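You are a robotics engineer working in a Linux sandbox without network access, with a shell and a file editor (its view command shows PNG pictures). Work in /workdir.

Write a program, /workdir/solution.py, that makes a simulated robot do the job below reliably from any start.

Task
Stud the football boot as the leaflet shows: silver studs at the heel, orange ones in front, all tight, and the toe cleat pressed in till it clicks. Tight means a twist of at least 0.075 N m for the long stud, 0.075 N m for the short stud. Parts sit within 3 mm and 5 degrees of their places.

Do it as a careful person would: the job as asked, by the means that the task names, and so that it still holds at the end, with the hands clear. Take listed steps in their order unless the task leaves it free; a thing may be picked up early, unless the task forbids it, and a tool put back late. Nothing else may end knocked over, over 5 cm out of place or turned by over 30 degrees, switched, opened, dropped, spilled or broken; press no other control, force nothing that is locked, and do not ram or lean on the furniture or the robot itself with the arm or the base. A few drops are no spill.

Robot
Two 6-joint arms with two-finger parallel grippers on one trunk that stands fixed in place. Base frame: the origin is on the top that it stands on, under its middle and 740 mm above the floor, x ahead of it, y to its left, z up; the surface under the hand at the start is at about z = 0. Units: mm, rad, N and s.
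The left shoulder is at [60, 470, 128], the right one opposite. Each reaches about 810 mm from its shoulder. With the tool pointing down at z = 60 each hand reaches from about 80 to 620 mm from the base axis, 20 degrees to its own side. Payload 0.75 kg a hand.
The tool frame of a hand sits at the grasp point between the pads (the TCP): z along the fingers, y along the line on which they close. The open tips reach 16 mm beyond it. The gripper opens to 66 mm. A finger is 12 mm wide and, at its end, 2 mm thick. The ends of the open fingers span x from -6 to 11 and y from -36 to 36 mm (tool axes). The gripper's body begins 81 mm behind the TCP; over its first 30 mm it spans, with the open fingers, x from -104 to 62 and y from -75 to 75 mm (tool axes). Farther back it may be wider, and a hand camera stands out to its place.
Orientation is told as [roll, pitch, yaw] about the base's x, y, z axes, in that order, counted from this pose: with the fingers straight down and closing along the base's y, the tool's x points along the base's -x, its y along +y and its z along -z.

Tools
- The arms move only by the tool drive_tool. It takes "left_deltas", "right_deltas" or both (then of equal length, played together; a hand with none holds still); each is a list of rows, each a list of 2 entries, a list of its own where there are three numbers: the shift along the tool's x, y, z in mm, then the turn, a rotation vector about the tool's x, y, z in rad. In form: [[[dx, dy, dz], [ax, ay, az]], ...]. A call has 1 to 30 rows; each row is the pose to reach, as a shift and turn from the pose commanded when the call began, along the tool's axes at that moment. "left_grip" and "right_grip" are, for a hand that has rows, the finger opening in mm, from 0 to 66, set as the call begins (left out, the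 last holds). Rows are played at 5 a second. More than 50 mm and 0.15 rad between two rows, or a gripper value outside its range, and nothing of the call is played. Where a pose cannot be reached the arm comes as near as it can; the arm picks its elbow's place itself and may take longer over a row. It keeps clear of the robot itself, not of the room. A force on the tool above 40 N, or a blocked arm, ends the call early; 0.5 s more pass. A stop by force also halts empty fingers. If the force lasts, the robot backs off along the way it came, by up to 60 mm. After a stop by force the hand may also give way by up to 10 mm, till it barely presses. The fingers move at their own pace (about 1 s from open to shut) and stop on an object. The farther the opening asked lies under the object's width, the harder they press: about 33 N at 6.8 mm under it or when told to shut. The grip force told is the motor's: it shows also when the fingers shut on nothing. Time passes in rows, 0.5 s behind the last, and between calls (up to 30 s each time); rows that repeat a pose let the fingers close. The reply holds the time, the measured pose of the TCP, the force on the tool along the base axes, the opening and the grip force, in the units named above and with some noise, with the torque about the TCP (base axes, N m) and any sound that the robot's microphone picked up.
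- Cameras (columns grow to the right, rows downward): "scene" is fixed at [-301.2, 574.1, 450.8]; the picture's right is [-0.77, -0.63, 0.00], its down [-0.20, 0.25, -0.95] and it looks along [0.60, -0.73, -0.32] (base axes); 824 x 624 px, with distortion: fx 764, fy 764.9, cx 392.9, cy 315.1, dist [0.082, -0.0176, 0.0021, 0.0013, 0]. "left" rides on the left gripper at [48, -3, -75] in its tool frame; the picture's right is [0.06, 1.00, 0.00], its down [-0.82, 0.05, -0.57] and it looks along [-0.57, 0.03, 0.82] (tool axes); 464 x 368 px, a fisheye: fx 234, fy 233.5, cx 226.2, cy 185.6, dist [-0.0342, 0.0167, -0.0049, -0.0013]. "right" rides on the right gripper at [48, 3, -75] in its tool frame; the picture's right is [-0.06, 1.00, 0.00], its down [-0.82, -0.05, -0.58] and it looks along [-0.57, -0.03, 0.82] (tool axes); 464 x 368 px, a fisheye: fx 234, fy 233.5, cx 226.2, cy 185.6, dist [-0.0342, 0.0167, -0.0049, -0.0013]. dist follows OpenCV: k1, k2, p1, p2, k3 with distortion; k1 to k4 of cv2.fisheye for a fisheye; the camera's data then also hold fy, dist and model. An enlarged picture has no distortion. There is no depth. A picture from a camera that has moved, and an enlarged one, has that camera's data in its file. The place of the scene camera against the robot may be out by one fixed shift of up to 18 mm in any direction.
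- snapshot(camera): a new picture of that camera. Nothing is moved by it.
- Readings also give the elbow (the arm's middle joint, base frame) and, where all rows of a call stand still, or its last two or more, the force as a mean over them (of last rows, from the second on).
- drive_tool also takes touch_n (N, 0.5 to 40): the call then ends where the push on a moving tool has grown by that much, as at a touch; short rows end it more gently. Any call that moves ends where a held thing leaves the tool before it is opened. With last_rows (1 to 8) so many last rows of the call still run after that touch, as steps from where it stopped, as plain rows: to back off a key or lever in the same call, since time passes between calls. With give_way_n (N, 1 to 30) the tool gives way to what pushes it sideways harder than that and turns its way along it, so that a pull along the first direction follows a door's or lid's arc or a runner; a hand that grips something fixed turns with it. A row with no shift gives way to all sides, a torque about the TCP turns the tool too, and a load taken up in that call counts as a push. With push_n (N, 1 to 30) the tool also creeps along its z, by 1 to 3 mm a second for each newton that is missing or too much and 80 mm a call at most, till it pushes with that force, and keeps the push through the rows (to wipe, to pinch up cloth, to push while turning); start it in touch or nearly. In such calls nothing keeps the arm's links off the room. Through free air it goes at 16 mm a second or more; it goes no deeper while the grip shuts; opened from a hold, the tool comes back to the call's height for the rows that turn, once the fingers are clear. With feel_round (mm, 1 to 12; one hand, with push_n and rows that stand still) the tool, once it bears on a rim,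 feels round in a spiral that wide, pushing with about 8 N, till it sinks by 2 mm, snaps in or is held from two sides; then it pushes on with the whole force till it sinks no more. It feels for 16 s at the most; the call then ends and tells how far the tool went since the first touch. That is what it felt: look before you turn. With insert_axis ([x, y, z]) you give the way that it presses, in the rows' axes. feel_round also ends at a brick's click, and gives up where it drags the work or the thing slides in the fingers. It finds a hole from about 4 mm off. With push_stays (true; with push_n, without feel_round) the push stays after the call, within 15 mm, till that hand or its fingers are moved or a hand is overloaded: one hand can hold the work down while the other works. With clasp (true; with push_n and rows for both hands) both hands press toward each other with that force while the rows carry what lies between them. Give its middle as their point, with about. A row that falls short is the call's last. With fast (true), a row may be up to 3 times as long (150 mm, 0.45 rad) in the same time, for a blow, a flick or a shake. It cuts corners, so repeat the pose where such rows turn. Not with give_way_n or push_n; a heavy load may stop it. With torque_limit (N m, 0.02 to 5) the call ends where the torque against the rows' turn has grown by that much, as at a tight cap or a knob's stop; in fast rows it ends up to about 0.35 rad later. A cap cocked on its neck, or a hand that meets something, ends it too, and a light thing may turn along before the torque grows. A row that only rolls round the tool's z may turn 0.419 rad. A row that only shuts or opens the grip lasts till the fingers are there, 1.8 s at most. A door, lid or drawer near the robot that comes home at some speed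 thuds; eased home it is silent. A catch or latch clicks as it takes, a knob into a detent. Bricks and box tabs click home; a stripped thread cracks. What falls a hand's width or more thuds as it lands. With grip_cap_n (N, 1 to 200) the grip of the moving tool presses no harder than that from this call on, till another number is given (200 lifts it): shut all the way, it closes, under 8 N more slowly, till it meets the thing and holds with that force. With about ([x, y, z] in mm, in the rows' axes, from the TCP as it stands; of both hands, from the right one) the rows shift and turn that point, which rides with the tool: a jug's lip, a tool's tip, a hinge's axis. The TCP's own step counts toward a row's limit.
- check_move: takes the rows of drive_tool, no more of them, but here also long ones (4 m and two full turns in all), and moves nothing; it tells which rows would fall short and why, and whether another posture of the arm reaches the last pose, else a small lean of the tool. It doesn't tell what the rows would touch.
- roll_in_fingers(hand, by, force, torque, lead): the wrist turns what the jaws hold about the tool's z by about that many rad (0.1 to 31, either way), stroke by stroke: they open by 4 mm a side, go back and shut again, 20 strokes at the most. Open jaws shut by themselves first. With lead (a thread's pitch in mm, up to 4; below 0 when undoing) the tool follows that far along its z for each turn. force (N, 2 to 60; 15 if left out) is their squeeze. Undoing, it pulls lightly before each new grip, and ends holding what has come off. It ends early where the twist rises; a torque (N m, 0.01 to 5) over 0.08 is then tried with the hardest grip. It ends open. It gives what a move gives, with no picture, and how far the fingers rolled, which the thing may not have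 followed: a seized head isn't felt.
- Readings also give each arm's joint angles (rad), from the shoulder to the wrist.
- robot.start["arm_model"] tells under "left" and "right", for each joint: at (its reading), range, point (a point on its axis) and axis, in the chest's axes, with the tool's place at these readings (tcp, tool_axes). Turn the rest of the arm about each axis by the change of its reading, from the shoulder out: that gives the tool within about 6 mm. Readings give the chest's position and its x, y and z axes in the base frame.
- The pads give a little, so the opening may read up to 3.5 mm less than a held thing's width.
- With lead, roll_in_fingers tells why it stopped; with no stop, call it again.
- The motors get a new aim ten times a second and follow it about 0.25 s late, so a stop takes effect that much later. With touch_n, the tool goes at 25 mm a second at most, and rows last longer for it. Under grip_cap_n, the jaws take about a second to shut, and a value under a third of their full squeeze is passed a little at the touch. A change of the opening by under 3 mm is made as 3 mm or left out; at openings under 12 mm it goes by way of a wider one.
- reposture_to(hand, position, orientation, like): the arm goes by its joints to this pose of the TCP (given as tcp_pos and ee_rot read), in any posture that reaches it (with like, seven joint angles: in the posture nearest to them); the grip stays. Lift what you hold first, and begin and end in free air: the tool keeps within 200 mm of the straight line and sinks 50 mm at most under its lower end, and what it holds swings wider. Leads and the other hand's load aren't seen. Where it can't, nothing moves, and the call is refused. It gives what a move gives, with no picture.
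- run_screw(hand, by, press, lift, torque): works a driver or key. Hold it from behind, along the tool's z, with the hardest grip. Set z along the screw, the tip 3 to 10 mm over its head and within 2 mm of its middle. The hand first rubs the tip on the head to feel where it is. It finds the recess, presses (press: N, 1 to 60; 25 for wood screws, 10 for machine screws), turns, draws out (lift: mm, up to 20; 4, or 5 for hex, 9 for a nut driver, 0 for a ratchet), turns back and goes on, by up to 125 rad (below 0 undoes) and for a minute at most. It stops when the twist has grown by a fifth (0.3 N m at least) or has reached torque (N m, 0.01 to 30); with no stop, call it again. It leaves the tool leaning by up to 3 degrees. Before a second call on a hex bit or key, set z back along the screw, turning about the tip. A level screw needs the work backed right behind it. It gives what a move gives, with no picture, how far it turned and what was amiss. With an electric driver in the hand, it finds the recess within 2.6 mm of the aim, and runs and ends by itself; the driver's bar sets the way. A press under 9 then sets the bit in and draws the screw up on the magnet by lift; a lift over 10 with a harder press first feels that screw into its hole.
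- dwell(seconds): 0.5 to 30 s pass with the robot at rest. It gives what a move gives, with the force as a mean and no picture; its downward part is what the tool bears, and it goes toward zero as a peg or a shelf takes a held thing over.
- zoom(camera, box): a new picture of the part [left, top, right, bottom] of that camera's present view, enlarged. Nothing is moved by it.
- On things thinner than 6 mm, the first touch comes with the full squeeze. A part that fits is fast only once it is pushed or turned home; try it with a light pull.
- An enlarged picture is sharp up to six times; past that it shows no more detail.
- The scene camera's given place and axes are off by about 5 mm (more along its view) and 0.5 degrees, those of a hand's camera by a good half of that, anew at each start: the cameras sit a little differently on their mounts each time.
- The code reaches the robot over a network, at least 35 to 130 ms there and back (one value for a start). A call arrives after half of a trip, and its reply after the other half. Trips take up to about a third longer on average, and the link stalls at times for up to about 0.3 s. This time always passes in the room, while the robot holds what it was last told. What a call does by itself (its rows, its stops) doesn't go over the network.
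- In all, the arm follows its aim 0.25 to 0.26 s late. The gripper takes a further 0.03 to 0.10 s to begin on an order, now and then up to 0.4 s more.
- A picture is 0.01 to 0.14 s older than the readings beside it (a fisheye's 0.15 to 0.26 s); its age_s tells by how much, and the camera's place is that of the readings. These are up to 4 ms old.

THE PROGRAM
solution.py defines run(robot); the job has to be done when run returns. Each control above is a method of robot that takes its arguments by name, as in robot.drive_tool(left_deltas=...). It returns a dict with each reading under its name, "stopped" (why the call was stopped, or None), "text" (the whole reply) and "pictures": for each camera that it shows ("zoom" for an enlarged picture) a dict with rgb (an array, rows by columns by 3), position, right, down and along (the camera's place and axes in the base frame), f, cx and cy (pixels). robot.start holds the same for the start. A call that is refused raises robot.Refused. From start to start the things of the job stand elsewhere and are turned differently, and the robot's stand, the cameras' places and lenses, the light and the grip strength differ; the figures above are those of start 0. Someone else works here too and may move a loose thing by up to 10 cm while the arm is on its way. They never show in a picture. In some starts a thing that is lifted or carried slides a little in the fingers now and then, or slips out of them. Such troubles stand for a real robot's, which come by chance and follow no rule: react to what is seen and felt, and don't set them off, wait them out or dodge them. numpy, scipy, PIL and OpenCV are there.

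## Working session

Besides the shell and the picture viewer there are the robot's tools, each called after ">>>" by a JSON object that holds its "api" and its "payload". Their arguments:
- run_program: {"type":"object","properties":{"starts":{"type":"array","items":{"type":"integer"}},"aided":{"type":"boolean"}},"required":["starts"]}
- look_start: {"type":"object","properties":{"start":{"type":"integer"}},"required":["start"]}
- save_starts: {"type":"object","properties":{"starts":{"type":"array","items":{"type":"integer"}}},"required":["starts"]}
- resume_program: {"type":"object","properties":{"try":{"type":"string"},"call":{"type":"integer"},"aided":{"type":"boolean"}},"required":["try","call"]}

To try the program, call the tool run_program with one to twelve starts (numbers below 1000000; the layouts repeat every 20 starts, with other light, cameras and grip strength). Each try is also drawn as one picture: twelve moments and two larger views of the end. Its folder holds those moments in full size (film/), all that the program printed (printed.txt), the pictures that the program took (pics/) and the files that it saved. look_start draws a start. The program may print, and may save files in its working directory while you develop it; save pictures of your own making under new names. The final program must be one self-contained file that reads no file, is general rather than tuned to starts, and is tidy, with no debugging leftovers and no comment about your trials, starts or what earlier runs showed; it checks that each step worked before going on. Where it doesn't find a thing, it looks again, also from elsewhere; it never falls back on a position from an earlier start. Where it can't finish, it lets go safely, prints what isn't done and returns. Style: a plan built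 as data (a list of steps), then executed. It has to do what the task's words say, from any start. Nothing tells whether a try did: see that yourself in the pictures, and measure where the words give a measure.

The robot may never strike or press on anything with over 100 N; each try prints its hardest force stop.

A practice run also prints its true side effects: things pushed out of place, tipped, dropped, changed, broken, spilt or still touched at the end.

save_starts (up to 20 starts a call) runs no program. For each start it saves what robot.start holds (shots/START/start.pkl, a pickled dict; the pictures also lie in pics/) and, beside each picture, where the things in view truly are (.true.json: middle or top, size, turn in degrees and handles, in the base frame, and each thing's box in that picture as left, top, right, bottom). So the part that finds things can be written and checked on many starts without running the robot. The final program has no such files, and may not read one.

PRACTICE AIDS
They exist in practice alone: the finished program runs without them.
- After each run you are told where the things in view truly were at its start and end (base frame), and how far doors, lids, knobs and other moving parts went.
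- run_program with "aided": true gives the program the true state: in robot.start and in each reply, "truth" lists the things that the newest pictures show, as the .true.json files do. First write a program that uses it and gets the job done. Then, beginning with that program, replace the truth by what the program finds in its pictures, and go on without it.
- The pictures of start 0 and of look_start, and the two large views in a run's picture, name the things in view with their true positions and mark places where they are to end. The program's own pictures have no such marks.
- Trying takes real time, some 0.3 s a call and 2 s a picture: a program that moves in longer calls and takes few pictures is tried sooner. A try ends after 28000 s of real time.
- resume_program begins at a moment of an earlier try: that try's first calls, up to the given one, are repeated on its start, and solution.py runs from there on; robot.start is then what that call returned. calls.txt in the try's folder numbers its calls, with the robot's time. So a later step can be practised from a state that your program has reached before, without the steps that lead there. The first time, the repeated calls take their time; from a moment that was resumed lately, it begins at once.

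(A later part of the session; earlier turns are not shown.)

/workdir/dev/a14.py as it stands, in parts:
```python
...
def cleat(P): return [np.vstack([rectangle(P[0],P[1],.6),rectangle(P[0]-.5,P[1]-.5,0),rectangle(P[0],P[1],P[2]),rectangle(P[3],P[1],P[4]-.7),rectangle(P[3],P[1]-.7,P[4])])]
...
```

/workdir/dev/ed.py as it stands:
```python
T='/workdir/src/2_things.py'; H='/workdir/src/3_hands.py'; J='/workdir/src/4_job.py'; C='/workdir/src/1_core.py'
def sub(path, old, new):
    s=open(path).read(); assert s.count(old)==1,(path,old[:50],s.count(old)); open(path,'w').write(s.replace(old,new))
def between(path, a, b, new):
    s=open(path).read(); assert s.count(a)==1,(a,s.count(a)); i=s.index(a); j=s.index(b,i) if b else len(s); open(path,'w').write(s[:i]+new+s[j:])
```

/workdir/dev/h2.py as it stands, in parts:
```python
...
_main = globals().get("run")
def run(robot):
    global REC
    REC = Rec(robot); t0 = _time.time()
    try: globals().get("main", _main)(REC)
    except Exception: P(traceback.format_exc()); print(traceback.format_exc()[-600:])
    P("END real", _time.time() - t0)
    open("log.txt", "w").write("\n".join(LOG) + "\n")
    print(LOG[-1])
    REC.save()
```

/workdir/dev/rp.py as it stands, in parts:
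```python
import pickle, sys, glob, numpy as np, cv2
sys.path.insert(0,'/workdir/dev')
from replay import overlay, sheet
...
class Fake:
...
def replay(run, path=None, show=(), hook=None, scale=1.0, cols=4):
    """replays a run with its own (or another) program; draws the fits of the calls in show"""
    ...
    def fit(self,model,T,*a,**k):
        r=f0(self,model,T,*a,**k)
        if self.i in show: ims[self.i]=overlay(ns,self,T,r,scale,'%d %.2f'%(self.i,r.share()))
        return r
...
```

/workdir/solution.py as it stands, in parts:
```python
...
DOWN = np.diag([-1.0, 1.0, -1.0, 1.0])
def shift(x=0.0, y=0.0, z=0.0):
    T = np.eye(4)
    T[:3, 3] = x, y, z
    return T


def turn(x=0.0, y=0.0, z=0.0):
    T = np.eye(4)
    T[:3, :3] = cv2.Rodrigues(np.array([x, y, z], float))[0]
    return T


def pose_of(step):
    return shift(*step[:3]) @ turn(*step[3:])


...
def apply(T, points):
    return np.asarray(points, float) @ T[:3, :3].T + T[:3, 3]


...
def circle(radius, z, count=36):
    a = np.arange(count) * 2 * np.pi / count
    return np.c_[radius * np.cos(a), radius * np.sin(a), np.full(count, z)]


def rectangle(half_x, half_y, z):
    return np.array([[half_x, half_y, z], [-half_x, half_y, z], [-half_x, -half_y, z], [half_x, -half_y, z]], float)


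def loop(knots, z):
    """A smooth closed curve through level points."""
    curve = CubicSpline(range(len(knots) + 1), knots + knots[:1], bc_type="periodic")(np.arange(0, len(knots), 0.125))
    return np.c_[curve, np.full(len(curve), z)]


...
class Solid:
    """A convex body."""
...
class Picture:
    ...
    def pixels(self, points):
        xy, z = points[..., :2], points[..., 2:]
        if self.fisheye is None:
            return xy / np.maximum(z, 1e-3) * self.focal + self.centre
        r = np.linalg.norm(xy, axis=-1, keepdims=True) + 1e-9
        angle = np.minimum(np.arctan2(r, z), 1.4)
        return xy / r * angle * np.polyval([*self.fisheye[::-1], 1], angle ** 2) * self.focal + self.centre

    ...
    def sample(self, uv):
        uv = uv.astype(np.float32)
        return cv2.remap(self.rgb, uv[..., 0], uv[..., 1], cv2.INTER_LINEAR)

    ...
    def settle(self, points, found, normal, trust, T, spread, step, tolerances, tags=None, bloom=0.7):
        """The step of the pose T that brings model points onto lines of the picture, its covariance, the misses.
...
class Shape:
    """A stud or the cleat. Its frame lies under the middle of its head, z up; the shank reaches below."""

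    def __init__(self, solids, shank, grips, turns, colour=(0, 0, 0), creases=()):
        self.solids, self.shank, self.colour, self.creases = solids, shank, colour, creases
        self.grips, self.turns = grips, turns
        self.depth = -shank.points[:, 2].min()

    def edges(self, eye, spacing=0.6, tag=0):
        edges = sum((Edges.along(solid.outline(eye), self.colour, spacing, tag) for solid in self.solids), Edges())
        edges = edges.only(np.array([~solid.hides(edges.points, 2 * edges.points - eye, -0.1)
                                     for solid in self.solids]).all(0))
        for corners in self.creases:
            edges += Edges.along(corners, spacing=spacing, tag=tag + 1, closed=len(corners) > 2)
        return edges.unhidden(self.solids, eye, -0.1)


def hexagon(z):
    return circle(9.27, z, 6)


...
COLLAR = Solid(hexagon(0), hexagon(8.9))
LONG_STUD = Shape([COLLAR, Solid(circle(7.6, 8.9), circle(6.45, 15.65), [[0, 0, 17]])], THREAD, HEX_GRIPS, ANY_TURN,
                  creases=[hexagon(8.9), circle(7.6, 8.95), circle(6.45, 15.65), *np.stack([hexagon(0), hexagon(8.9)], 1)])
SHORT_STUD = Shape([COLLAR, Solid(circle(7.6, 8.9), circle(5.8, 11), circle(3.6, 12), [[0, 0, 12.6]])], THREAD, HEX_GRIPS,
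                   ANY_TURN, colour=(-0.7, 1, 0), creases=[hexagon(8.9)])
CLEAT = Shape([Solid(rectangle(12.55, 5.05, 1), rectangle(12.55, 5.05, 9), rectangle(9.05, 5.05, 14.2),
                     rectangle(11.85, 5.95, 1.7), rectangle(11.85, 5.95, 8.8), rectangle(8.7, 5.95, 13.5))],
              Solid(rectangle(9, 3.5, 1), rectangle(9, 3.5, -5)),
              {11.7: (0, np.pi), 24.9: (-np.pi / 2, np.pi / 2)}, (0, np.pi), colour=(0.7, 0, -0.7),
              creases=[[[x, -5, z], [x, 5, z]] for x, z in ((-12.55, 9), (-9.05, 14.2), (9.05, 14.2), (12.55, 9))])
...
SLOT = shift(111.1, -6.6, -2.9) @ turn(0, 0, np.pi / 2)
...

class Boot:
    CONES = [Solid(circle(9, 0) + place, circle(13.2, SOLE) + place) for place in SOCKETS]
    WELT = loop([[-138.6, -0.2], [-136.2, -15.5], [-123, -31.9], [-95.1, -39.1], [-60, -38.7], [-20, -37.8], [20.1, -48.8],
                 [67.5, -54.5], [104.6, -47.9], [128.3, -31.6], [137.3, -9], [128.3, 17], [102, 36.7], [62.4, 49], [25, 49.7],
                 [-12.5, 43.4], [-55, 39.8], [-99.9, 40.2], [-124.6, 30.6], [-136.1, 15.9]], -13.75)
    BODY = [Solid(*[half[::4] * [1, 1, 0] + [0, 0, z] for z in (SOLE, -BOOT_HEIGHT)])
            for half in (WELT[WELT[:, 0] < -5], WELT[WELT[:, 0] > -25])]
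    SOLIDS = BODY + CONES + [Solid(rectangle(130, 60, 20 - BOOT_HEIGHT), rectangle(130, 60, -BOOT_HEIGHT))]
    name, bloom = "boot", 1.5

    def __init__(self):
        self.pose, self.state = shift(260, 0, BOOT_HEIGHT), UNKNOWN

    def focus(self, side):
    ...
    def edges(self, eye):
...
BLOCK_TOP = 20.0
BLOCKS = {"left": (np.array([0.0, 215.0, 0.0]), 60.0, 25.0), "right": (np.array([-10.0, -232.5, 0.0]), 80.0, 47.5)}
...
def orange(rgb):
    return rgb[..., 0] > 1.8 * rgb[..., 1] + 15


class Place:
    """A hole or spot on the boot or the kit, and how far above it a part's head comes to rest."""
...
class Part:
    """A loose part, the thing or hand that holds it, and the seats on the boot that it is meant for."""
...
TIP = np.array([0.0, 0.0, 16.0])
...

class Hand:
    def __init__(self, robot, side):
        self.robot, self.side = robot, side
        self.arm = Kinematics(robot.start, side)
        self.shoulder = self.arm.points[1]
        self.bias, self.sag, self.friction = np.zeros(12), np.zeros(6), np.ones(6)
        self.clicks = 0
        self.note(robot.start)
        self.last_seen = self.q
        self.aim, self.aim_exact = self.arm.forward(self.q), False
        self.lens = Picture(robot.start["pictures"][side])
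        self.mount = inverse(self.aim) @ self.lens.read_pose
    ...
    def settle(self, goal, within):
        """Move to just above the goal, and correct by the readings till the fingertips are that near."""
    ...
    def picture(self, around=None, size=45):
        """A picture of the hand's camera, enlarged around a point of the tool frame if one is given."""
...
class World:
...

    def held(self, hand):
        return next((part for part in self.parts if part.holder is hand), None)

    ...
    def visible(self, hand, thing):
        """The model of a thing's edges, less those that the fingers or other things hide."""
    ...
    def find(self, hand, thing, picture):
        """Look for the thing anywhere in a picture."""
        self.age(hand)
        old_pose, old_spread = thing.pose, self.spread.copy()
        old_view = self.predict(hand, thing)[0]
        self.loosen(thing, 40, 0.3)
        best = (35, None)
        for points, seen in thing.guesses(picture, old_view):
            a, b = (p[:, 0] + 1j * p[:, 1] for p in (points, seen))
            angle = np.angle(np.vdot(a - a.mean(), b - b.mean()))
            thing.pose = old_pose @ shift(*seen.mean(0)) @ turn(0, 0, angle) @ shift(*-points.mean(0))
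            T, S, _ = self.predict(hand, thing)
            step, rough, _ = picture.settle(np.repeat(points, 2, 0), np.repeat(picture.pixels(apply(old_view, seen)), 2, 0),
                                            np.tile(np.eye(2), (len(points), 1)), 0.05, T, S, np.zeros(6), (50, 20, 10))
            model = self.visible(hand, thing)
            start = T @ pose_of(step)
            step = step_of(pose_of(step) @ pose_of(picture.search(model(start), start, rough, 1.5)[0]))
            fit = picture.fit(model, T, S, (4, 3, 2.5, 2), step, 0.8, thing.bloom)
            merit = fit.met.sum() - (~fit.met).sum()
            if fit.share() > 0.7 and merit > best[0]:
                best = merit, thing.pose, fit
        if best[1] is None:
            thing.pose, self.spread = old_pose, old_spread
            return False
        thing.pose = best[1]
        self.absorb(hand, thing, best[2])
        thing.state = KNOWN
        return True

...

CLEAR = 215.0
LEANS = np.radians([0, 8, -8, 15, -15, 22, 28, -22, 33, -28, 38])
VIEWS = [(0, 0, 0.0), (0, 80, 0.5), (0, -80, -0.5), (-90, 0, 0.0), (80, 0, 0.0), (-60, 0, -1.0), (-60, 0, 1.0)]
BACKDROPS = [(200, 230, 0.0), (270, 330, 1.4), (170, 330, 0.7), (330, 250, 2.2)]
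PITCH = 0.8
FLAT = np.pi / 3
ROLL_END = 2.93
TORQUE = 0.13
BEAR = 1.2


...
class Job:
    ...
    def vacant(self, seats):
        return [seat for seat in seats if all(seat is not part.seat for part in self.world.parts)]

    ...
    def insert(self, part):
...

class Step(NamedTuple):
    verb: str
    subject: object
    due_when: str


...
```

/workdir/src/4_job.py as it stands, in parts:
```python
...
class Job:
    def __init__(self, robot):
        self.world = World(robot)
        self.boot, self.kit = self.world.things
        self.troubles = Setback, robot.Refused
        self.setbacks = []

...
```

View /workdir/runs/027_start411/film.png

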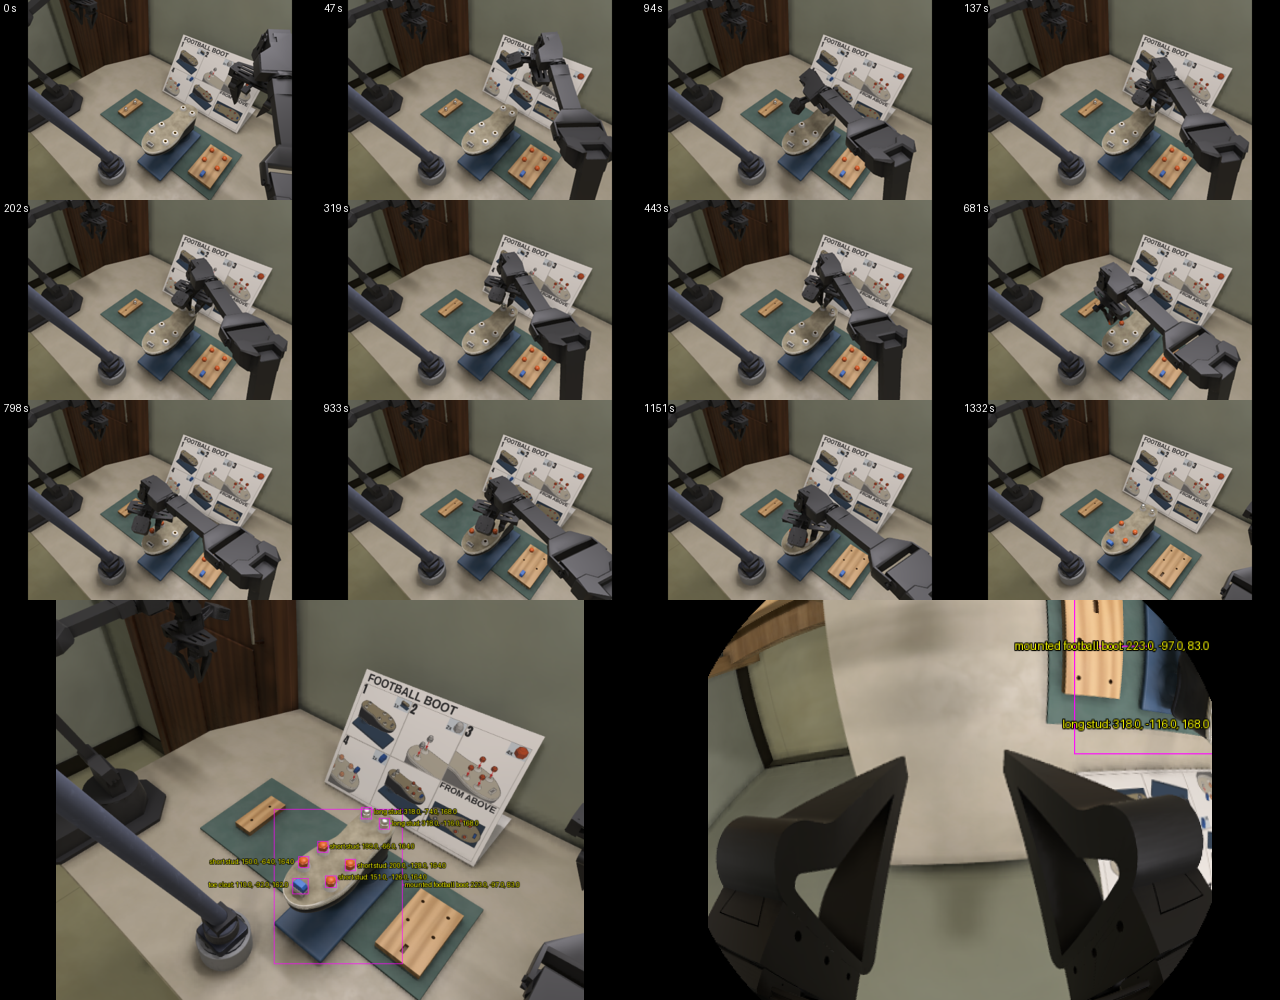

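```bash
cd /workdir && PYTHONPATH=dev python - <<'EOF'
from ed import *
s=open(C).read()
open(C,'w').write('''"""Stud a football boot: silver studs at the heel, orange ones in front, then the toe cleat.

Each hand's camera is calibrated on its own fingertips. The boot, the kit board and the parts are then located by
fitting models of their edges to its pictures. The job is a list of steps (make_plan), each due while its subject is
in a certain state; a step that fails one of its checks is taken up again.
"""
'''+s)
sub(J,"self.troubles = Setback, robot.Refused","self.troubles = Setback, robot.Refused, np.linalg.LinAlgError")
EOF
awk 'length>120{print FILENAME":"FNR": "$0}' src/*.py; grep -n "#" src/*.py | cut -c1-130
```

```text
src/2_things.py:43:                   creases=[hexagon(8.9), circle(7.6, 8.95), circle(6.45, 15.65), *np.stack([hexagon(0), hexagon(8.9)], 1)])
src/2_things.py:44: SHORT_STUD = Shape([COLLAR, Solid(circle(7.6, 8.9), circle(5.8, 11), circle(3.6, 12), [[0, 0, 12.6]])], THREAD, HEX_GRIPS,
src/2_things.py:63:     WELT = loop([[-138.6, -0.2], [-136.2, -15.5], [-123, -31.9], [-95.1, -39.1], [-60, -38.7], [-20, -37.8], [20.1, -48.8],
src/2_things.py:64:                  [67.5, -54.5], [104.6, -47.9], [128.3, -31.6], [137.3, -9], [128.3, 17], [102, 36.7], [62.4, 49], [25, 49.7],
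src/2_things.py:103:         score = np.maximum((rim - core) / (rim + core + 30), cv2.GaussianBlur(orange(view).astype(np.float32), (0, 0), 6))
src/2_things.py:130:     SOLIDS = [Solid(rectangle(x, y, 0) + middle, rectangle(x, y, BLOCK_TOP) + middle) for middle, x, y in BLOCKS.values()]
src/3_hands.py:12: FINGER = ((16, (-2.7, 7.3), (0, 1.6)), (-9, (-11.8, 12.2), (1.5, 13)), (-45, (-27, 27), (2, 22)), (-67, (-21, 21), (3, 22)))
src/3_hands.py:254:     """The parts, and a Kalman filter over each arm's joint offsets (lasting and passing) and the boot's and kit's pose."""
src/3_hands.py:261:         self.states = {self.left: slice(0, 12), self.right: slice(12, 24), self.boot: slice(24, 30), self.kit: slice(30, 36)}
src/3_hands.py:265:         self.parts = [Part(name, shape, Place(self.kit, shift(*hole, BLOCK_TOP)), seats) for name, shape, holes, seats in (
src/3_hands.py:351:             step, rough, _ = picture.settle(np.repeat(points, 2, 0), np.repeat(picture.pixels(apply(old_view, seen)), 2, 0),
src/3_hands.py:378:         body = picture.sample(picture.pixels(apply(T @ pose_of(fit.step), 0.8 * fit.edges.points + [0, 0, 1.5]))[None])[0]
src/4_job.py:154:         """Places where a part can wait for the other hand, the nearest first. In a wrong socket a stud sinks right in."""
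src/4_job.py:159:             places = [seat if seat in part.seats else Place(self.boot, seat.local) for seat in self.vacant(self.world.sockets)]
src/4_job.py:188:         """Lower the held part into the first of the places that the hand reaches. Gives it, and the part's pose on it."""
src/4_job.py:251:         pose = shift(*centre) @ turn(*lean * sideways) @ shift(*-centre) @ part.pose @ shift(0, 0, 2) @ DOWN @ shift(*-TIP)
src/1_core.py:19:# ----------------------------------------------------------------- geometry
src/1_core.py:179:# ----------------------------------------------------------------- pictures
src/1_core.py:323:# ----------------------------------------------------------------- arms
src/2_things.py:3:# ----------------------------------------------------------------- things
src/2_things.py:52:# Places on the boot: x toward the toe, z = 0 on top of the sockets.
src/3_hands.py:3:# ----------------------------------------------------------------- hands
src/3_hands.py:251:# ----------------------------------------------------------------- what is where
src/4_job.py:3:# ----------------------------------------------------------------- the job
src/4_job.py:29:    # Getting about
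src/4_job.py:66:    # Looking
src/4_job.py:109:    # Choosing hands and holds
src/4_job.py:163:    # Carrying
src/4_job.py:245:    # Working from above
src/4_job.py:295:    # The steps
src/4_job.py:416:# ----------------------------------------------------------------- the plan
```

```bash
cd /workdir && PYTHONPATH=dev python - <<'EOF'
from ed import *
between(T,"LONG_STUD = Shape(","CLEAT = Shape(",'''LONG_STUD = Shape([COLLAR, Solid(circle(7.6, 8.9), circle(6.45, 15.65), [[0, 0, 17]])], THREAD, HEX_GRIPS, ANY_TURN,
                  creases=[hexagon(8.9), circle(7.6, 8.95), circle(6.45, 15.65),
                           *np.stack([hexagon(0), hexagon(8.9)], 1)])
SHORT_STUD = Shape([COLLAR, Solid(circle(7.6, 8.9), circle(5.8, 11), circle(3.6, 12), [[0, 0, 12.6]])],
                   THREAD, HEX_GRIPS, ANY_TURN, colour=(-0.7, 1, 0), creases=[hexagon(8.9)])
''')
between(T,"    WELT = loop(","    BODY = [",'''    WELT = loop([[-138.6, -0.2], [-136.2, -15.5], [-123, -31.9], [-95.1, -39.1], [-60, -38.7], [-20, -37.8],
                 [20.1, -48.8], [67.5, -54.5], [104.6, -47.9], [128.3, -31.6], [137.3, -9], [128.3, 17], [102, 36.7],
                 [62.4, 49], [25, 49.7], [-12.5, 43.4], [-55, 39.8], [-99.9, 40.2], [-124.6, 30.6], [-136.1, 15.9]],
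                -13.75)
''')
sub(T,"""        score = np.maximum((rim - core) / (rim + core + 30), cv2.GaussianBlur(orange(view).astype(np.float32), (0, 0), 6))
""","""        studs = cv2.GaussianBlur(orange(view).astype(np.float32), (0, 0), 6)
        score = np.maximum((rim - core) / (rim + core + 30), studs)
""")
sub(T,"""    SOLIDS = [Solid(rectangle(x, y, 0) + middle, rectangle(x, y, BLOCK_TOP) + middle) for middle, x, y in BLOCKS.values()]
""","""    SOLIDS = [Solid(rectangle(x, y, 0) + middle, rectangle(x, y, BLOCK_TOP) + middle)
              for middle, x, y in BLOCKS.values()]
""")
sub(T,"class Boot:\n",'class Boot:\n    """The boot, sole up on its stand."""\n\n')
sub(T,'''    """A stud or the cleat. Its frame lies under the middle of its head, z up; the shank reaches below."""
''','''    """A stud or the cleat. Its frame lies under the middle of its head, z up; the shank reaches below.

    grips gives the hand's yaws for each width between flats, turns the yaws in which the part fits a hole.
    """
''')
sub(H,"(1.5, 13)), (-45, (-27, 27), (2, 22)), (-67,","(1.5, 13)),\n          (-45, (-27, 27), (2, 22)), (-67,")
sub(H,'''    """The parts, and a Kalman filter over each arm's joint offsets (lasting and passing) and the boot's and kit's pose."""
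''','''    """The parts, and a Kalman filter over the arms' joint offsets (lasting and passing) and the things' poses."""
''')
sub(H,"self.right: slice(12, 24), self.boot:","self.right: slice(12, 24),\n                       self.boot:")
between(H,"        self.parts = [Part(","    def held(",'''        kinds = (("silver stud", LONG_STUD, [(-30, 215), (30, 215)], self.sockets[:2]),
                 ("orange stud", SHORT_STUD, [(-10, -260), (45, -260), (-10, -205), (45, -205)], self.sockets[2:]),
                 ("toe cleat", CLEAT, [(-65, -232.5)], [Place(self.boot, SLOT, 1.0)]))
        self.parts = [Part(name, shape, Place(self.kit, shift(*hole, BLOCK_TOP)), seats)
                      for name, shape, holes, seats in kinds for hole in holes]

''')
between(H,"            step, rough, _ = picture.settle(","            model = self.visible(hand, thing)",'''            pixels, normals = picture.pixels(apply(old_view, seen)), np.tile(np.eye(2), (len(points), 1))
            step, rough, _ = picture.settle(np.repeat(points, 2, 0), np.repeat(pixels, 2, 0), normals, 0.05, T, S,
                                            np.zeros(6), (50, 20, 10))
''')
sub(H,"""        body = picture.sample(picture.pixels(apply(T @ pose_of(fit.step), 0.8 * fit.edges.points + [0, 0, 1.5]))[None])[0]
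""","""        within = apply(T @ pose_of(fit.step), 0.8 * fit.edges.points + [0, 0, 1.5])
        body = picture.sample(picture.pixels(within)[None])[0]
""")
sub(H,"class Hand:\n",'''class Hand:
    """An arm with its gripper and camera. q holds the joint readings, pose is where the tool is reckoned to be."""

''')
sub(J,'"""Places where a part can wait for the other hand, the nearest first. In a wrong socket a stud sinks right in."""',
      '"""Places where a part can wait for the other hand, nearest first. A stud sinks right into a wrong socket."""')
sub(J,"""            places = [seat if seat in part.seats else Place(self.boot, seat.local) for seat in self.vacant(self.world.sockets)]
""","""            places = [seat if seat in part.seats else Place(self.boot, seat.local)
                      for seat in self.vacant(self.world.sockets)]
""")
sub(J,'"""Lower the held part into the first of the places that the hand reaches. Gives it, and the part\'s pose on it."""',
      '"""Lower the held part into the first of the places in reach. Gives that place and the part\'s pose there."""')
sub(J,"""        pose = shift(*centre) @ turn(*lean * sideways) @ shift(*-centre) @ part.pose @ shift(0, 0, 2) @ DOWN @ shift(*-TIP)
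""","""        leaning = shift(*centre) @ turn(*lean * sideways) @ shift(*-centre)
        pose = leaning @ part.pose @ shift(0, 0, 2) @ DOWN @ shift(*-TIP)
""")
sub(J,"CLEAR = 215.0\n","CLEAR = 215.0  # height of the fingertips while travelling\n")
sub(J,"""PITCH = 0.8
FLAT = np.pi / 3
ROLL_END = 2.93
TORQUE = 0.13
BEAR = 1.2
""","""PITCH = 0.8  # of the studs' thread
FLAT = np.pi / 3  # from one flat of a stud to the next
ROLL_END = 2.93  # how far the wrist rolls either way
TORQUE = 0.13  # N m; a stud counts as tight once this has stopped the wrist twice in a row
BEAR = 1.2  # share of the shoulder's play by which the hand bears down on a stud
""")
sub(J,"""class Step(NamedTuple):
""","""class Step(NamedTuple):
    \"\"\"The method of Job named verb is called on the subject while that is in the state due_when.\"\"\"

""")
sub(J,"""def run(robot):
""","""def run(robot):
    \"\"\"Carry out the first step of the plan that is due, until none is.\"\"\"
""")
EOF
awk 'length>120{print FILENAME":"FNR}' src/*.py; cat src/*.py dev/h2.py > /tmp/devb.py
OMP_NUM_THREADS=1 python - <<'EOF'
import sys; sys.path.insert(0,'/workdir/dev')
import numpy as np
from rp import replay
worst=[0]
def hook(ns,F):
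    g0=type(F).__getattr__
    def ga(s,name):
        f=g0(s,name)
        def g(**kw):
            r=f(**kw); old=s.log[s.i][1]
            for k in kw:
                if k.endswith('_deltas'): worst[0]=max(worst[0],np.abs(np.array(kw[k])-np.array(old[k])).max())
            return r
        return g
    type(F).__getattr__=ga; worst.append(F)
replay('027_start407','/tmp/devb.py',hook=hook); print('largest difference in any row',worst[0],'calls',worst[1].i,len(worst[1].log)-1)
EOF
cat src/*.py > solution.py && python -c "import solution" && wc -l solution.py && grep -n -E "open\(|pickle|truth|import " solution.py
```

```text
screw orange stud: the orange stud does not stand in its seat
largest difference in any row 0 calls 806 806
1435 solution.py
7:from contextlib import suppress
8:from copy import copy
9:from itertools import combinations, permutations
10:from typing import NamedTuple
12:import cv2
13:import numpy as np
14:from scipy.interpolate import CubicSpline
15:from scipy.linalg import block_diag
16:from scipy.spatial import ConvexHull
17:from scipy.spatial.transform import Rotation
```

>>> {"api": "run_program", "payload": {"starts": [5020,5121,5222,5323,5425,5529,5631,5732,5834,5937,6038,6139]}}

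```text
start 5020: the program ran to its end; ended at 1202 s after 719 calls; force stops 0; side effects: none; picture: runs/028_start5020/film.png
truly, at the start (base frame, mm): mounted football boot middle [220.0, 5.0, 85.0], turned -65.0 degrees; long stud middle [255.0, 240.0, 25.0], turned -90.0 degrees; long stud middle [195.0, 240.0, 25.0], turned -90.0 degrees; short stud middle [270.0, -180.0, 23.0], turned -90.0 degrees; short stud middle [215.0, -180.0, 23.0], turned -90.0 degrees; short stud middle [270.0, -235.0, 23.0], turned -90.0 degrees; short stud middle [215.0, -235.0, 23.0], turned -90.0 degrees; toe cleat middle [160.0, -208.0, 24.0], turned -90.0 degrees; stud kit board middle [225.0, 25.0, 10.0], turned -90.0 degrees; stud leaflet middle [520.0, 25.0, 133.0], turned -90.0 degrees
truly, at the end (base frame, mm): mounted football boot middle [221.0, 6.0, 85.0], turned -65.0 degrees; long stud middle [199.0, 102.0, 168.0], turned -66.0 degrees; long stud middle [161.0, 84.0, 168.0], turned -171.0 degrees; short stud middle [220.0, -74.0, 166.0], turned 24.0 degrees; short stud middle [202.0, -27.0, 166.0], turned 10.0 degrees; short stud middle [276.0, -48.0, 166.0], turned -51.0 degrees; short stud middle [258.0, -1.0, 166.0], turned -66.0 degrees; toe cleat middle [262.0, -98.0, 164.0], turned -65.0 degrees

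start 5121: the program ran to its end; ended at 1264 s after 741 calls; force stops 0; side effects: none; picture: runs/028_start5121/film.png
truly, at the start (base frame, mm): mounted football boot middle [305.0, -25.0, 85.0], turned -90.0 degrees; long stud middle [355.0, 190.0, 25.0], turned -90.0 degrees; long stud middle [295.0, 190.0, 25.0], turned -90.0 degrees; short stud middle [370.0, -230.0, 23.0], turned -90.0 degrees; short stud middle [315.0, -230.0, 23.0], turned -90.0 degrees; short stud middle [370.0, -285.0, 23.0], turned -90.0 degrees; short stud middle [315.0, -285.0, 23.0], turned -90.0 degrees; toe cleat middle [260.0, -258.0, 24.0], turned -90.0 degrees; stud kit board middle [325.0, -25.0, 10.0], turned -90.0 degrees; stud leaflet middle [620.0, -25.0, 133.0], turned -90.0 degrees
truly, at the end (base frame, mm): mounted football boot middle [305.0, -24.0, 85.0], turned -90.0 degrees; long stud middle [285.0, 73.0, 168.0], turned -165.0 degrees; long stud middle [327.0, 73.0, 168.0], turned 105.0 degrees; short stud middle [271.0, -95.0, 166.0], turned 30.0 degrees; short stud middle [333.0, -95.0, 166.0], turned 120.0 degrees; short stud middle [274.0, -46.0, 166.0], turned -121.0 degrees; short stud middle [336.0, -46.0, 166.0], turned -31.0 degrees; toe cleat middle [299.0, -135.0, 164.0], turned -90.0 degrees

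start 5222: the program ran to its end; ended at 1455 s after 832 calls; force stops 0; side effects: none; picture: runs/028_start5222/film.png
truly, at the start (base frame, mm): mounted football boot middle [259.0, 72.0, 85.0], turned -95.0 degrees; long stud middle [300.0, 243.0, 25.0], turned -89.0 degrees; long stud middle [240.0, 241.0, 25.0], turned -89.0 degrees; short stud middle [323.0, -177.0, 23.0], turned -89.0 degrees; short stud middle [268.0, -178.0, 23.0], turned -89.0 degrees; short stud middle [324.0, -232.0, 23.0], turned -89.0 degrees; short stud middle [269.0, -233.0, 23.0], turned -89.0 degrees; toe cleat middle [214.0, -207.0, 24.0], turned -89.0 degrees; stud kit board middle [274.0, 27.0, 10.0], turned -89.0 degrees; stud leaflet middle [570.0, 25.0, 133.0], turned -90.0 degrees
truly, at the end (base frame, mm): mounted football boot middle [260.0, 71.0, 85.0], turned -95.0 degrees; long stud middle [248.0, 169.0, 168.0], turned 54.0 degrees; long stud middle [289.0, 165.0, 168.0], turned 116.0 degrees; short stud middle [220.0, 3.0, 166.0], turned 145.0 degrees; short stud middle [282.0, -3.0, 166.0], turned -5.0 degrees; short stud middle [227.0, 52.0, 166.0], turned -140.0 degrees; short stud middle [289.0, 46.0, 166.0], turned -96.0 degrees; toe cleat middle [244.0, -40.0, 164.0], turned -95.0 degrees
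inspect silver stud: the boot is not where it was
locate boot: the boot is not found
locate boot: the boot is not found
locate boot: the boot is not found
locate boot: the boot is not found
locate boot: the boot is not found
locate boot: the boot is not found
locate boot: the boot is not found
locate boot: the boot is not found
locate boot: the boot is not found
locate boot: the boot is not found
Not done: one silver stud is fastened but not checked.
Not done: one orange stud is fastened but not checked.
Not done: one orange stud is fastened but not checked.
Not done: one orange stud is fastened but not checked.
Not done: one orange stud is fastened but not checked.
Not done: one toe cleat is fastened but not checked.

start 5323: the program ran to its end; ended at 1259 s after 722 calls; force stops 0; side effects: none; picture: runs/028_start5323/film.png
truly, at the start (base frame, mm): mounted football boot middle [212.0, -1.0, 85.0], turned -112.0 degrees; long stud middle [255.0, 190.0, 25.0], turned -90.0 degrees; long stud middle [195.0, 190.0, 25.0], turned -90.0 degrees; short stud middle [270.0, -230.0, 23.0], turned -90.0 degrees; short stud middle [215.0, -230.0, 23.0], turned -90.0 degrees; short stud middle [270.0, -285.0, 23.0], turned -90.0 degrees; short stud middle [215.0, -285.0, 23.0], turned -90.0 degrees; toe cleat middle [160.0, -257.0, 24.0], turned -90.0 degrees; stud kit board middle [225.0, -25.0, 10.0], turned -90.0 degrees; stud leaflet middle [520.0, -25.0, 133.0], turned -90.0 degrees
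truly, at the end (base frame, mm): mounted football boot middle [212.0, -1.0, 85.0], turned -112.0 degrees; long stud middle [228.0, 96.0, 168.0], turned 38.0 degrees; long stud middle [267.0, 81.0, 168.0], turned 98.0 degrees; short stud middle [211.0, -78.0, 166.0], turned 143.0 degrees; short stud middle [153.0, -55.0, 166.0], turned -53.0 degrees; short stud middle [232.0, -33.0, 166.0], turned -97.0 degrees; short stud middle [175.0, -10.0, 166.0], turned -142.0 degrees; toe cleat middle [165.0, -102.0, 164.0], turned -112.0 degrees

start 5425: the program ran to its end; ended at 1347 s after 756 calls; force stops 0; side effects: none; picture: runs/028_start5425/film.png
truly, at the start (base frame, mm): mounted football boot middle [194.0, 45.0, 85.0], turned 85.0 degrees; long stud middle [244.0, 227.0, 25.0], turned -88.0 degrees; long stud middle [184.0, 225.0, 25.0], turned -88.0 degrees; short stud middle [272.0, -193.0, 23.0], turned -88.0 degrees; short stud middle [217.0, -194.0, 23.0], turned -88.0 degrees; short stud middle [274.0, -247.0, 23.0], turned -88.0 degrees; short stud middle [219.0, -249.0, 23.0], turned -88.0 degrees; toe cleat middle [163.0, -223.0, 24.0], turned -88.0 degrees; stud kit board middle [221.0, 11.0, 10.0], turned -88.0 degrees; stud leaflet middle [520.0, 26.0, 133.0], turned -92.0 degrees
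truly, at the end (base frame, mm): mounted football boot middle [195.0, 45.0, 85.0], turned 85.0 degrees; long stud middle [166.0, -49.0, 168.0], turned -96.0 degrees; long stud middle [208.0, -52.0, 168.0], turned -81.0 degrees; short stud middle [166.0, 70.0, 166.0], turned -5.0 degrees; short stud middle [228.0, 65.0, 166.0], turned 130.0 degrees; short stud middle [173.0, 119.0, 166.0], turned -80.0 degrees; short stud middle [235.0, 114.0, 166.0], turned 130.0 degrees; toe cleat middle [210.0, 156.0, 164.0], turned -95.0 degrees

start 5529: the program ran to its end; ended at 1327 s after 765 calls; force stops 0; side effects: none; picture: runs/028_start5529/film.png
truly, at the start (base frame, mm): mounted football boot middle [258.0, -26.0, 85.0], turned -7.0 degrees; long stud middle [305.0, 290.0, 25.0], turned -90.0 degrees; long stud middle [245.0, 290.0, 25.0], turned -90.0 degrees; short stud middle [320.0, -130.0, 23.0], turned -90.0 degrees; short stud middle [265.0, -130.0, 23.0], turned -90.0 degrees; short stud middle [320.0, -185.0, 23.0], turned -90.0 degrees; short stud middle [265.0, -185.0, 23.0], turned -90.0 degrees; toe cleat middle [210.0, -157.0, 24.0], turned -90.0 degrees; stud kit board middle [275.0, 75.0, 10.0], turned -90.0 degrees; stud leaflet middle [570.0, 75.0, 133.0], turned -90.0 degrees
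truly, at the end (base frame, mm): mounted football boot middle [256.0, -30.0, 85.0], turned -7.0 degrees; long stud middle [162.0, 1.0, 168.0], turned 8.0 degrees; long stud middle [157.0, -41.0, 167.0], turned -69.0 degrees; short stud middle [273.0, -66.0, 165.0], turned -157.0 degrees; short stud middle [322.0, -75.0, 166.0], turned 127.0 degrees; short stud middle [281.0, -4.0, 167.0], turned -158.0 degrees; short stud middle [330.0, -13.0, 167.0], turned 98.0 degrees; toe cleat middle [365.0, -52.0, 165.0], turned -7.0 degrees

start 5631: the program ran to its end; ended at 1227 s after 706 calls; force stops 0; side effects: none; picture: runs/028_start5631/film.png
truly, at the start (base frame, mm): mounted football boot middle [224.0, -97.0, 83.0], turned -179.0 degrees; long stud middle [301.0, 191.0, 25.0], turned -89.0 degrees; long stud middle [241.0, 191.0, 25.0], turned -89.0 degrees; short stud middle [321.0, -228.0, 23.0], turned -89.0 degrees; short stud middle [266.0, -229.0, 23.0], turned -89.0 degrees; short stud middle [322.0, -283.0, 23.0], turned -89.0 degrees; short stud middle [267.0, -284.0, 23.0], turned -89.0 degrees; toe cleat middle [212.0, -257.0, 24.0], turned -89.0 degrees; stud kit board middle [274.0, -24.0, 10.0], turned -89.0 degrees; stud leaflet middle [573.0, -44.0, 133.0], turned -89.0 degrees
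truly, at the end (base frame, mm): mounted football boot middle [221.0, -97.0, 83.0], turned -179.0 degrees; long stud middle [316.0, -75.0, 168.0], turned -134.0 degrees; long stud middle [317.0, -117.0, 168.0], turned 165.0 degrees; short stud middle [149.0, -126.0, 164.0], turned 61.0 degrees; short stud middle [199.0, -128.0, 164.0], turned 15.0 degrees; short stud middle [148.0, -64.0, 164.0], turned 120.0 degrees; short stud middle [198.0, -66.0, 164.0], turned 166.0 degrees; toe cleat middle [109.0, -92.0, 162.0], turned 1.0 degrees

start 5732: the program ran to its end; ended at 1261 s after 742 calls; force stops 0; side effects: none; picture: runs/028_start5732/film.png
truly, at the start (base frame, mm): mounted football boot middle [302.0, 94.0, 85.0], turned -141.0 degrees; long stud middle [355.0, 290.0, 25.0], turned -90.0 degrees; long stud middle [295.0, 290.0, 25.0], turned -90.0 degrees; short stud middle [370.0, -130.0, 23.0], turned -90.0 degrees; short stud middle [315.0, -130.0, 23.0], turned -90.0 degrees; short stud middle [370.0, -185.0, 23.0], turned -90.0 degrees; short stud middle [315.0, -185.0, 23.0], turned -90.0 degrees; toe cleat middle [260.0, -157.0, 24.0], turned -90.0 degrees; stud kit board middle [325.0, 75.0, 10.0], turned -90.0 degrees; stud leaflet middle [620.0, 75.0, 133.0], turned -90.0 degrees
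truly, at the end (base frame, mm): mounted football boot middle [303.0, 94.0, 85.0], turned -140.0 degrees; long stud middle [363.0, 172.0, 168.0], turned 69.0 degrees; long stud middle [390.0, 140.0, 168.0], turned 114.0 degrees; short stud middle [266.0, 27.0, 166.0], turned 144.0 degrees; short stud middle [226.0, 75.0, 166.0], turned 159.0 degrees; short stud middle [306.0, 56.0, 166.0], turned -156.0 degrees; short stud middle [266.0, 104.0, 166.0], turned 174.0 degrees; toe cleat middle [213.0, 28.0, 164.0], turned 40.0 degrees

start 5834: the program ran to its end; ended at 1362 s after 736 calls; force stops 0; side effects: none; picture: runs/028_start5834/film.png
truly, at the start (base frame, mm): mounted football boot middle [258.0, 37.0, 85.0], turned -5.0 degrees; long stud middle [305.0, 190.0, 25.0], turned -90.0 degrees; long stud middle [245.0, 190.0, 25.0], turned -90.0 degrees; short stud middle [320.0, -230.0, 23.0], turned -90.0 degrees; short stud middle [265.0, -230.0, 23.0], turned -90.0 degrees; short stud middle [320.0, -285.0, 23.0], turned -90.0 degrees; short stud middle [265.0, -285.0, 23.0], turned -90.0 degrees; toe cleat middle [210.0, -257.0, 24.0], turned -90.0 degrees; stud kit board middle [275.0, -25.0, 10.0], turned -90.0 degrees; stud leaflet middle [570.0, -25.0, 133.0], turned -90.0 degrees
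truly, at the end (base frame, mm): mounted football boot middle [258.0, 34.0, 85.0], turned -5.0 degrees; long stud middle [163.0, 62.0, 168.0], turned -5.0 degrees; long stud middle [160.0, 20.0, 167.0], turned -95.0 degrees; short stud middle [277.0, 0.0, 165.0], turned 159.0 degrees; short stud middle [326.0, -8.0, 166.0], turned 131.0 degrees; short stud middle [318.0, 19.0, 163.0], turned -119.0 degrees; short stud middle [331.0, 54.0, 167.0], turned -126.0 degrees; toe cleat middle [368.0, 17.0, 165.0], turned 175.0 degrees
insert orange stud: stopped in row 16 (right hand): the held thing left the tool; the commanded pose is now the measured one
insert orange stud: the orange stud is not between the fingers
insert orange stud: the orange stud has not gone into its place
press toe cleat: the toe cleat does not click
Not done: one orange stud is not found.

start 5937: the program ran to its end; ended at 1345 s after 778 calls; force stops 0; side effects: none; picture: runs/028_start5937/film.png
truly, at the start (base frame, mm): mounted football boot middle [249.0, -11.0, 83.0], turned -171.0 degrees; long stud middle [305.0, 190.0, 25.0], turned -90.0 degrees; long stud middle [245.0, 190.0, 25.0], turned -90.0 degrees; short stud middle [320.0, -230.0, 23.0], turned -90.0 degrees; short stud middle [265.0, -230.0, 23.0], turned -90.0 degrees; short stud middle [320.0, -285.0, 23.0], turned -90.0 degrees; short stud middle [265.0, -285.0, 23.0], turned -90.0 degrees; toe cleat middle [210.0, -257.0, 24.0], turned -90.0 degrees; stud kit board middle [275.0, -25.0, 10.0], turned -90.0 degrees; stud leaflet middle [570.0, 49.0, 133.0], turned -88.0 degrees
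truly, at the end (base frame, mm): mounted football boot middle [247.0, -8.0, 83.0], turned -170.0 degrees; long stud middle [338.0, 29.0, 168.0], turned -125.0 degrees; long stud middle [345.0, -12.0, 168.0], turned 38.0 degrees; short stud middle [181.0, -47.0, 164.0], turned 130.0 degrees; short stud middle [230.0, -42.0, 165.0], turned -19.0 degrees; short stud middle [170.0, 14.0, 164.0], turned 144.0 degrees; short stud middle [219.0, 19.0, 165.0], turned 158.0 degrees; toe cleat middle [136.0, -20.0, 162.0], turned 10.0 degrees

start 6038: the program ran to its end; ended at 1291 s after 737 calls; force stops 0; side effects: none; picture: runs/028_start6038/film.png
truly, at the start (base frame, mm): mounted football boot middle [233.0, -57.0, 83.0], turned 162.0 degrees; long stud middle [305.0, 190.0, 25.0], turned -90.0 degrees; long stud middle [245.0, 190.0, 25.0], turned -90.0 degrees; short stud middle [320.0, -230.0, 23.0], turned -90.0 degrees; short stud middle [265.0, -230.0, 23.0], turned -90.0 degrees; short stud middle [320.0, -285.0, 23.0], turned -90.0 degrees; short stud middle [265.0, -285.0, 23.0], turned -90.0 degrees; toe cleat middle [210.0, -257.0, 24.0], turned -90.0 degrees; stud kit board middle [275.0, -25.0, 10.0], turned -90.0 degrees; stud leaflet middle [570.0, -19.0, 133.0], turned -92.0 degrees
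truly, at the end (base frame, mm): mounted football boot middle [232.0, -54.0, 83.0], turned 163.0 degrees; long stud middle [329.0, -63.0, 168.0], turned -137.0 degrees; long stud middle [317.0, -103.0, 168.0], turned -3.0 degrees; short stud middle [201.0, -77.0, 164.0], turned 148.0 degrees; short stud middle [155.0, -59.0, 164.0], turned -47.0 degrees; short stud middle [220.0, -18.0, 165.0], turned 87.0 degrees; short stud middle [173.0, 0.0, 164.0], turned 162.0 degrees; toe cleat middle [127.0, -15.0, 162.0], turned -17.0 degrees

start 6139: the program ran to its end; ended at 1256 s after 724 calls; force stops 0; side effects: none; picture: runs/028_start6139/film.png
truly, at the start (base frame, mm): mounted football boot middle [240.0, 109.0, 85.0], turned -57.0 degrees; long stud middle [298.0, 287.0, 25.0], turned -88.0 degrees; long stud middle [238.0, 285.0, 25.0], turned -88.0 degrees; short stud middle [325.0, -133.0, 23.0], turned -88.0 degrees; short stud middle [270.0, -134.0, 23.0], turned -88.0 degrees; short stud middle [327.0, -188.0, 23.0], turned -88.0 degrees; short stud middle [272.0, -189.0, 23.0], turned -88.0 degrees; toe cleat middle [216.0, -164.0, 24.0], turned -88.0 degrees; stud kit board middle [274.0, 71.0, 10.0], turned -88.0 degrees; stud leaflet middle [571.0, 65.0, 133.0], turned -90.0 degrees
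truly, at the end (base frame, mm): mounted football boot middle [242.0, 108.0, 85.0], turned -57.0 degrees; long stud middle [207.0, 201.0, 168.0], turned -42.0 degrees; long stud middle [171.0, 178.0, 168.0], turned 153.0 degrees; short stud middle [252.0, 30.0, 166.0], turned 152.0 degrees; short stud middle [228.0, 73.0, 166.0], turned -162.0 degrees; short stud middle [304.0, 64.0, 166.0], turned -102.0 degrees; short stud middle [279.0, 107.0, 166.0], turned 138.0 degrees; toe cleat middle [297.0, 12.0, 164.0], turned 123.0 degrees
```

```bash
cd /workdir && cp solution.py /workdir/final_028.py && ls runs/028_start5834 && ls runs/028_start5834/pics | wc -l && grep -n "" runs/028_start5834/calls.txt | awk -F'[: ]' '{print $2,$3,$5}' | awk '$3!="drive_tool"{printf "%s:%s:%s ", $1,$2,substr($3,1,4)}' | fold -w 200 | sed -n 9,16p; ls runs/028_start5834/film; cat runs/028_start5834/printed.txt
```

```text
calls.txt
film
film.png
pics
printed.txt
solution.py
416
:755.2:snap 397:755.5:zoom 400:759.7:zoom 403:765.5:zoom 406:773.8:snap 408:775.8:zoom 409:776.0:snap 413:781.7:snap 415:784.4:snap 416:784.6:zoom 418:786.9:snap 419:787.2:zoom 421:789.7:snap 422:790.
0:zoom 424:792.5:snap 425:792.7:zoom 427:794.6:snap 428:794.8:zoom 431:800.5:snap 433:802.5:zoom 434:802.7:snap 439:810.3:snap 441:812.9:snap 442:813.2:zoom 446:819.7:snap 448:822.1:snap 449:822.4:zoo
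m 460:844.0:zoom 467:857.3:zoom 477:877.3:zoom 486:894.5:zoom 493:908.3:zoom 501:924.2:zoom 508:940.8:zoom 515:951.7:zoom 520:958.0:zoom 522:961.7:repo 525:974.9:snap 527:977.6:snap 529:980.1:snap 530
:980.3:zoom 534:986.5:zoom 537:991.8:zoom 540:1002.3:snap 542:1004.3:zoom 543:1004.5:snap 549:1013.9:snap 551:1016.5:snap 552:1016.8:zoom 558:1035.0:snap 560:1037.4:snap 561:1037.7:zoom 570:1055.3:zoo
m 579:1072.3:zoom 586:1085.5:zoom 593:1099.0:zoom 601:1113.9:zoom 607:1127.9:zoom 616:1147.4:zoom 623:1158.3:zoom 630:1167.9:zoom 632:1171.5:repo 635:1180.9:snap 637:1183.6:snap 639:1186.0:snap 640:11
86.3:zoom 643:1191.0:zoom 646:1196.2:zoom 648:1201.5:snap 650:1203.5:zoom 651:1203.8:snap 657:1212.9:snap 659:1215.5:snap 660:1215.8:zoom 662:1218.1:snap 663:1218.4:zoom 669:1246.3:repo 671:1248.1:sna
p 673:1250.6:zoom 674:1250.9:snap 681:1262.5:snap 687:1271.8:snap 689:1274.3:snap 690:1274.7:zoom 695:1284.7:repo 699:1298.2:snap 701:1300.6:snap 702:1300.9:zoom 705:1306.7:snap 707:1309.1:snap 708:13
09.4:zoom 711:1316.8:snap 713:1319.1:snap 714:1319.5:zoom 718:1330.4:snap 720:1332.3:snap 721:1332.7:zoom 725:1344.2:snap 727:1346.6:snap 728:1346.9:zoom 731:1352.1:snap 733:1354.4:snap 734:1354.8:zoo
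00_0s.png
01_48s.png
02_98s.png
03_144s.png
04_203s.png
05_319s.png
06_448s.png
07_691s.png
08_813s.png
09_952s.png
10_1178s.png
11_1362s.png
insert orange stud: stopped in row 16 (right hand): the held thing left the tool; the commanded pose is now the measured one
insert orange stud: the orange stud is not between the fingers
insert orange stud: the orange stud has not gone into its place
press toe cleat: the toe cleat does not click
Not done: one orange stud is not found.
```

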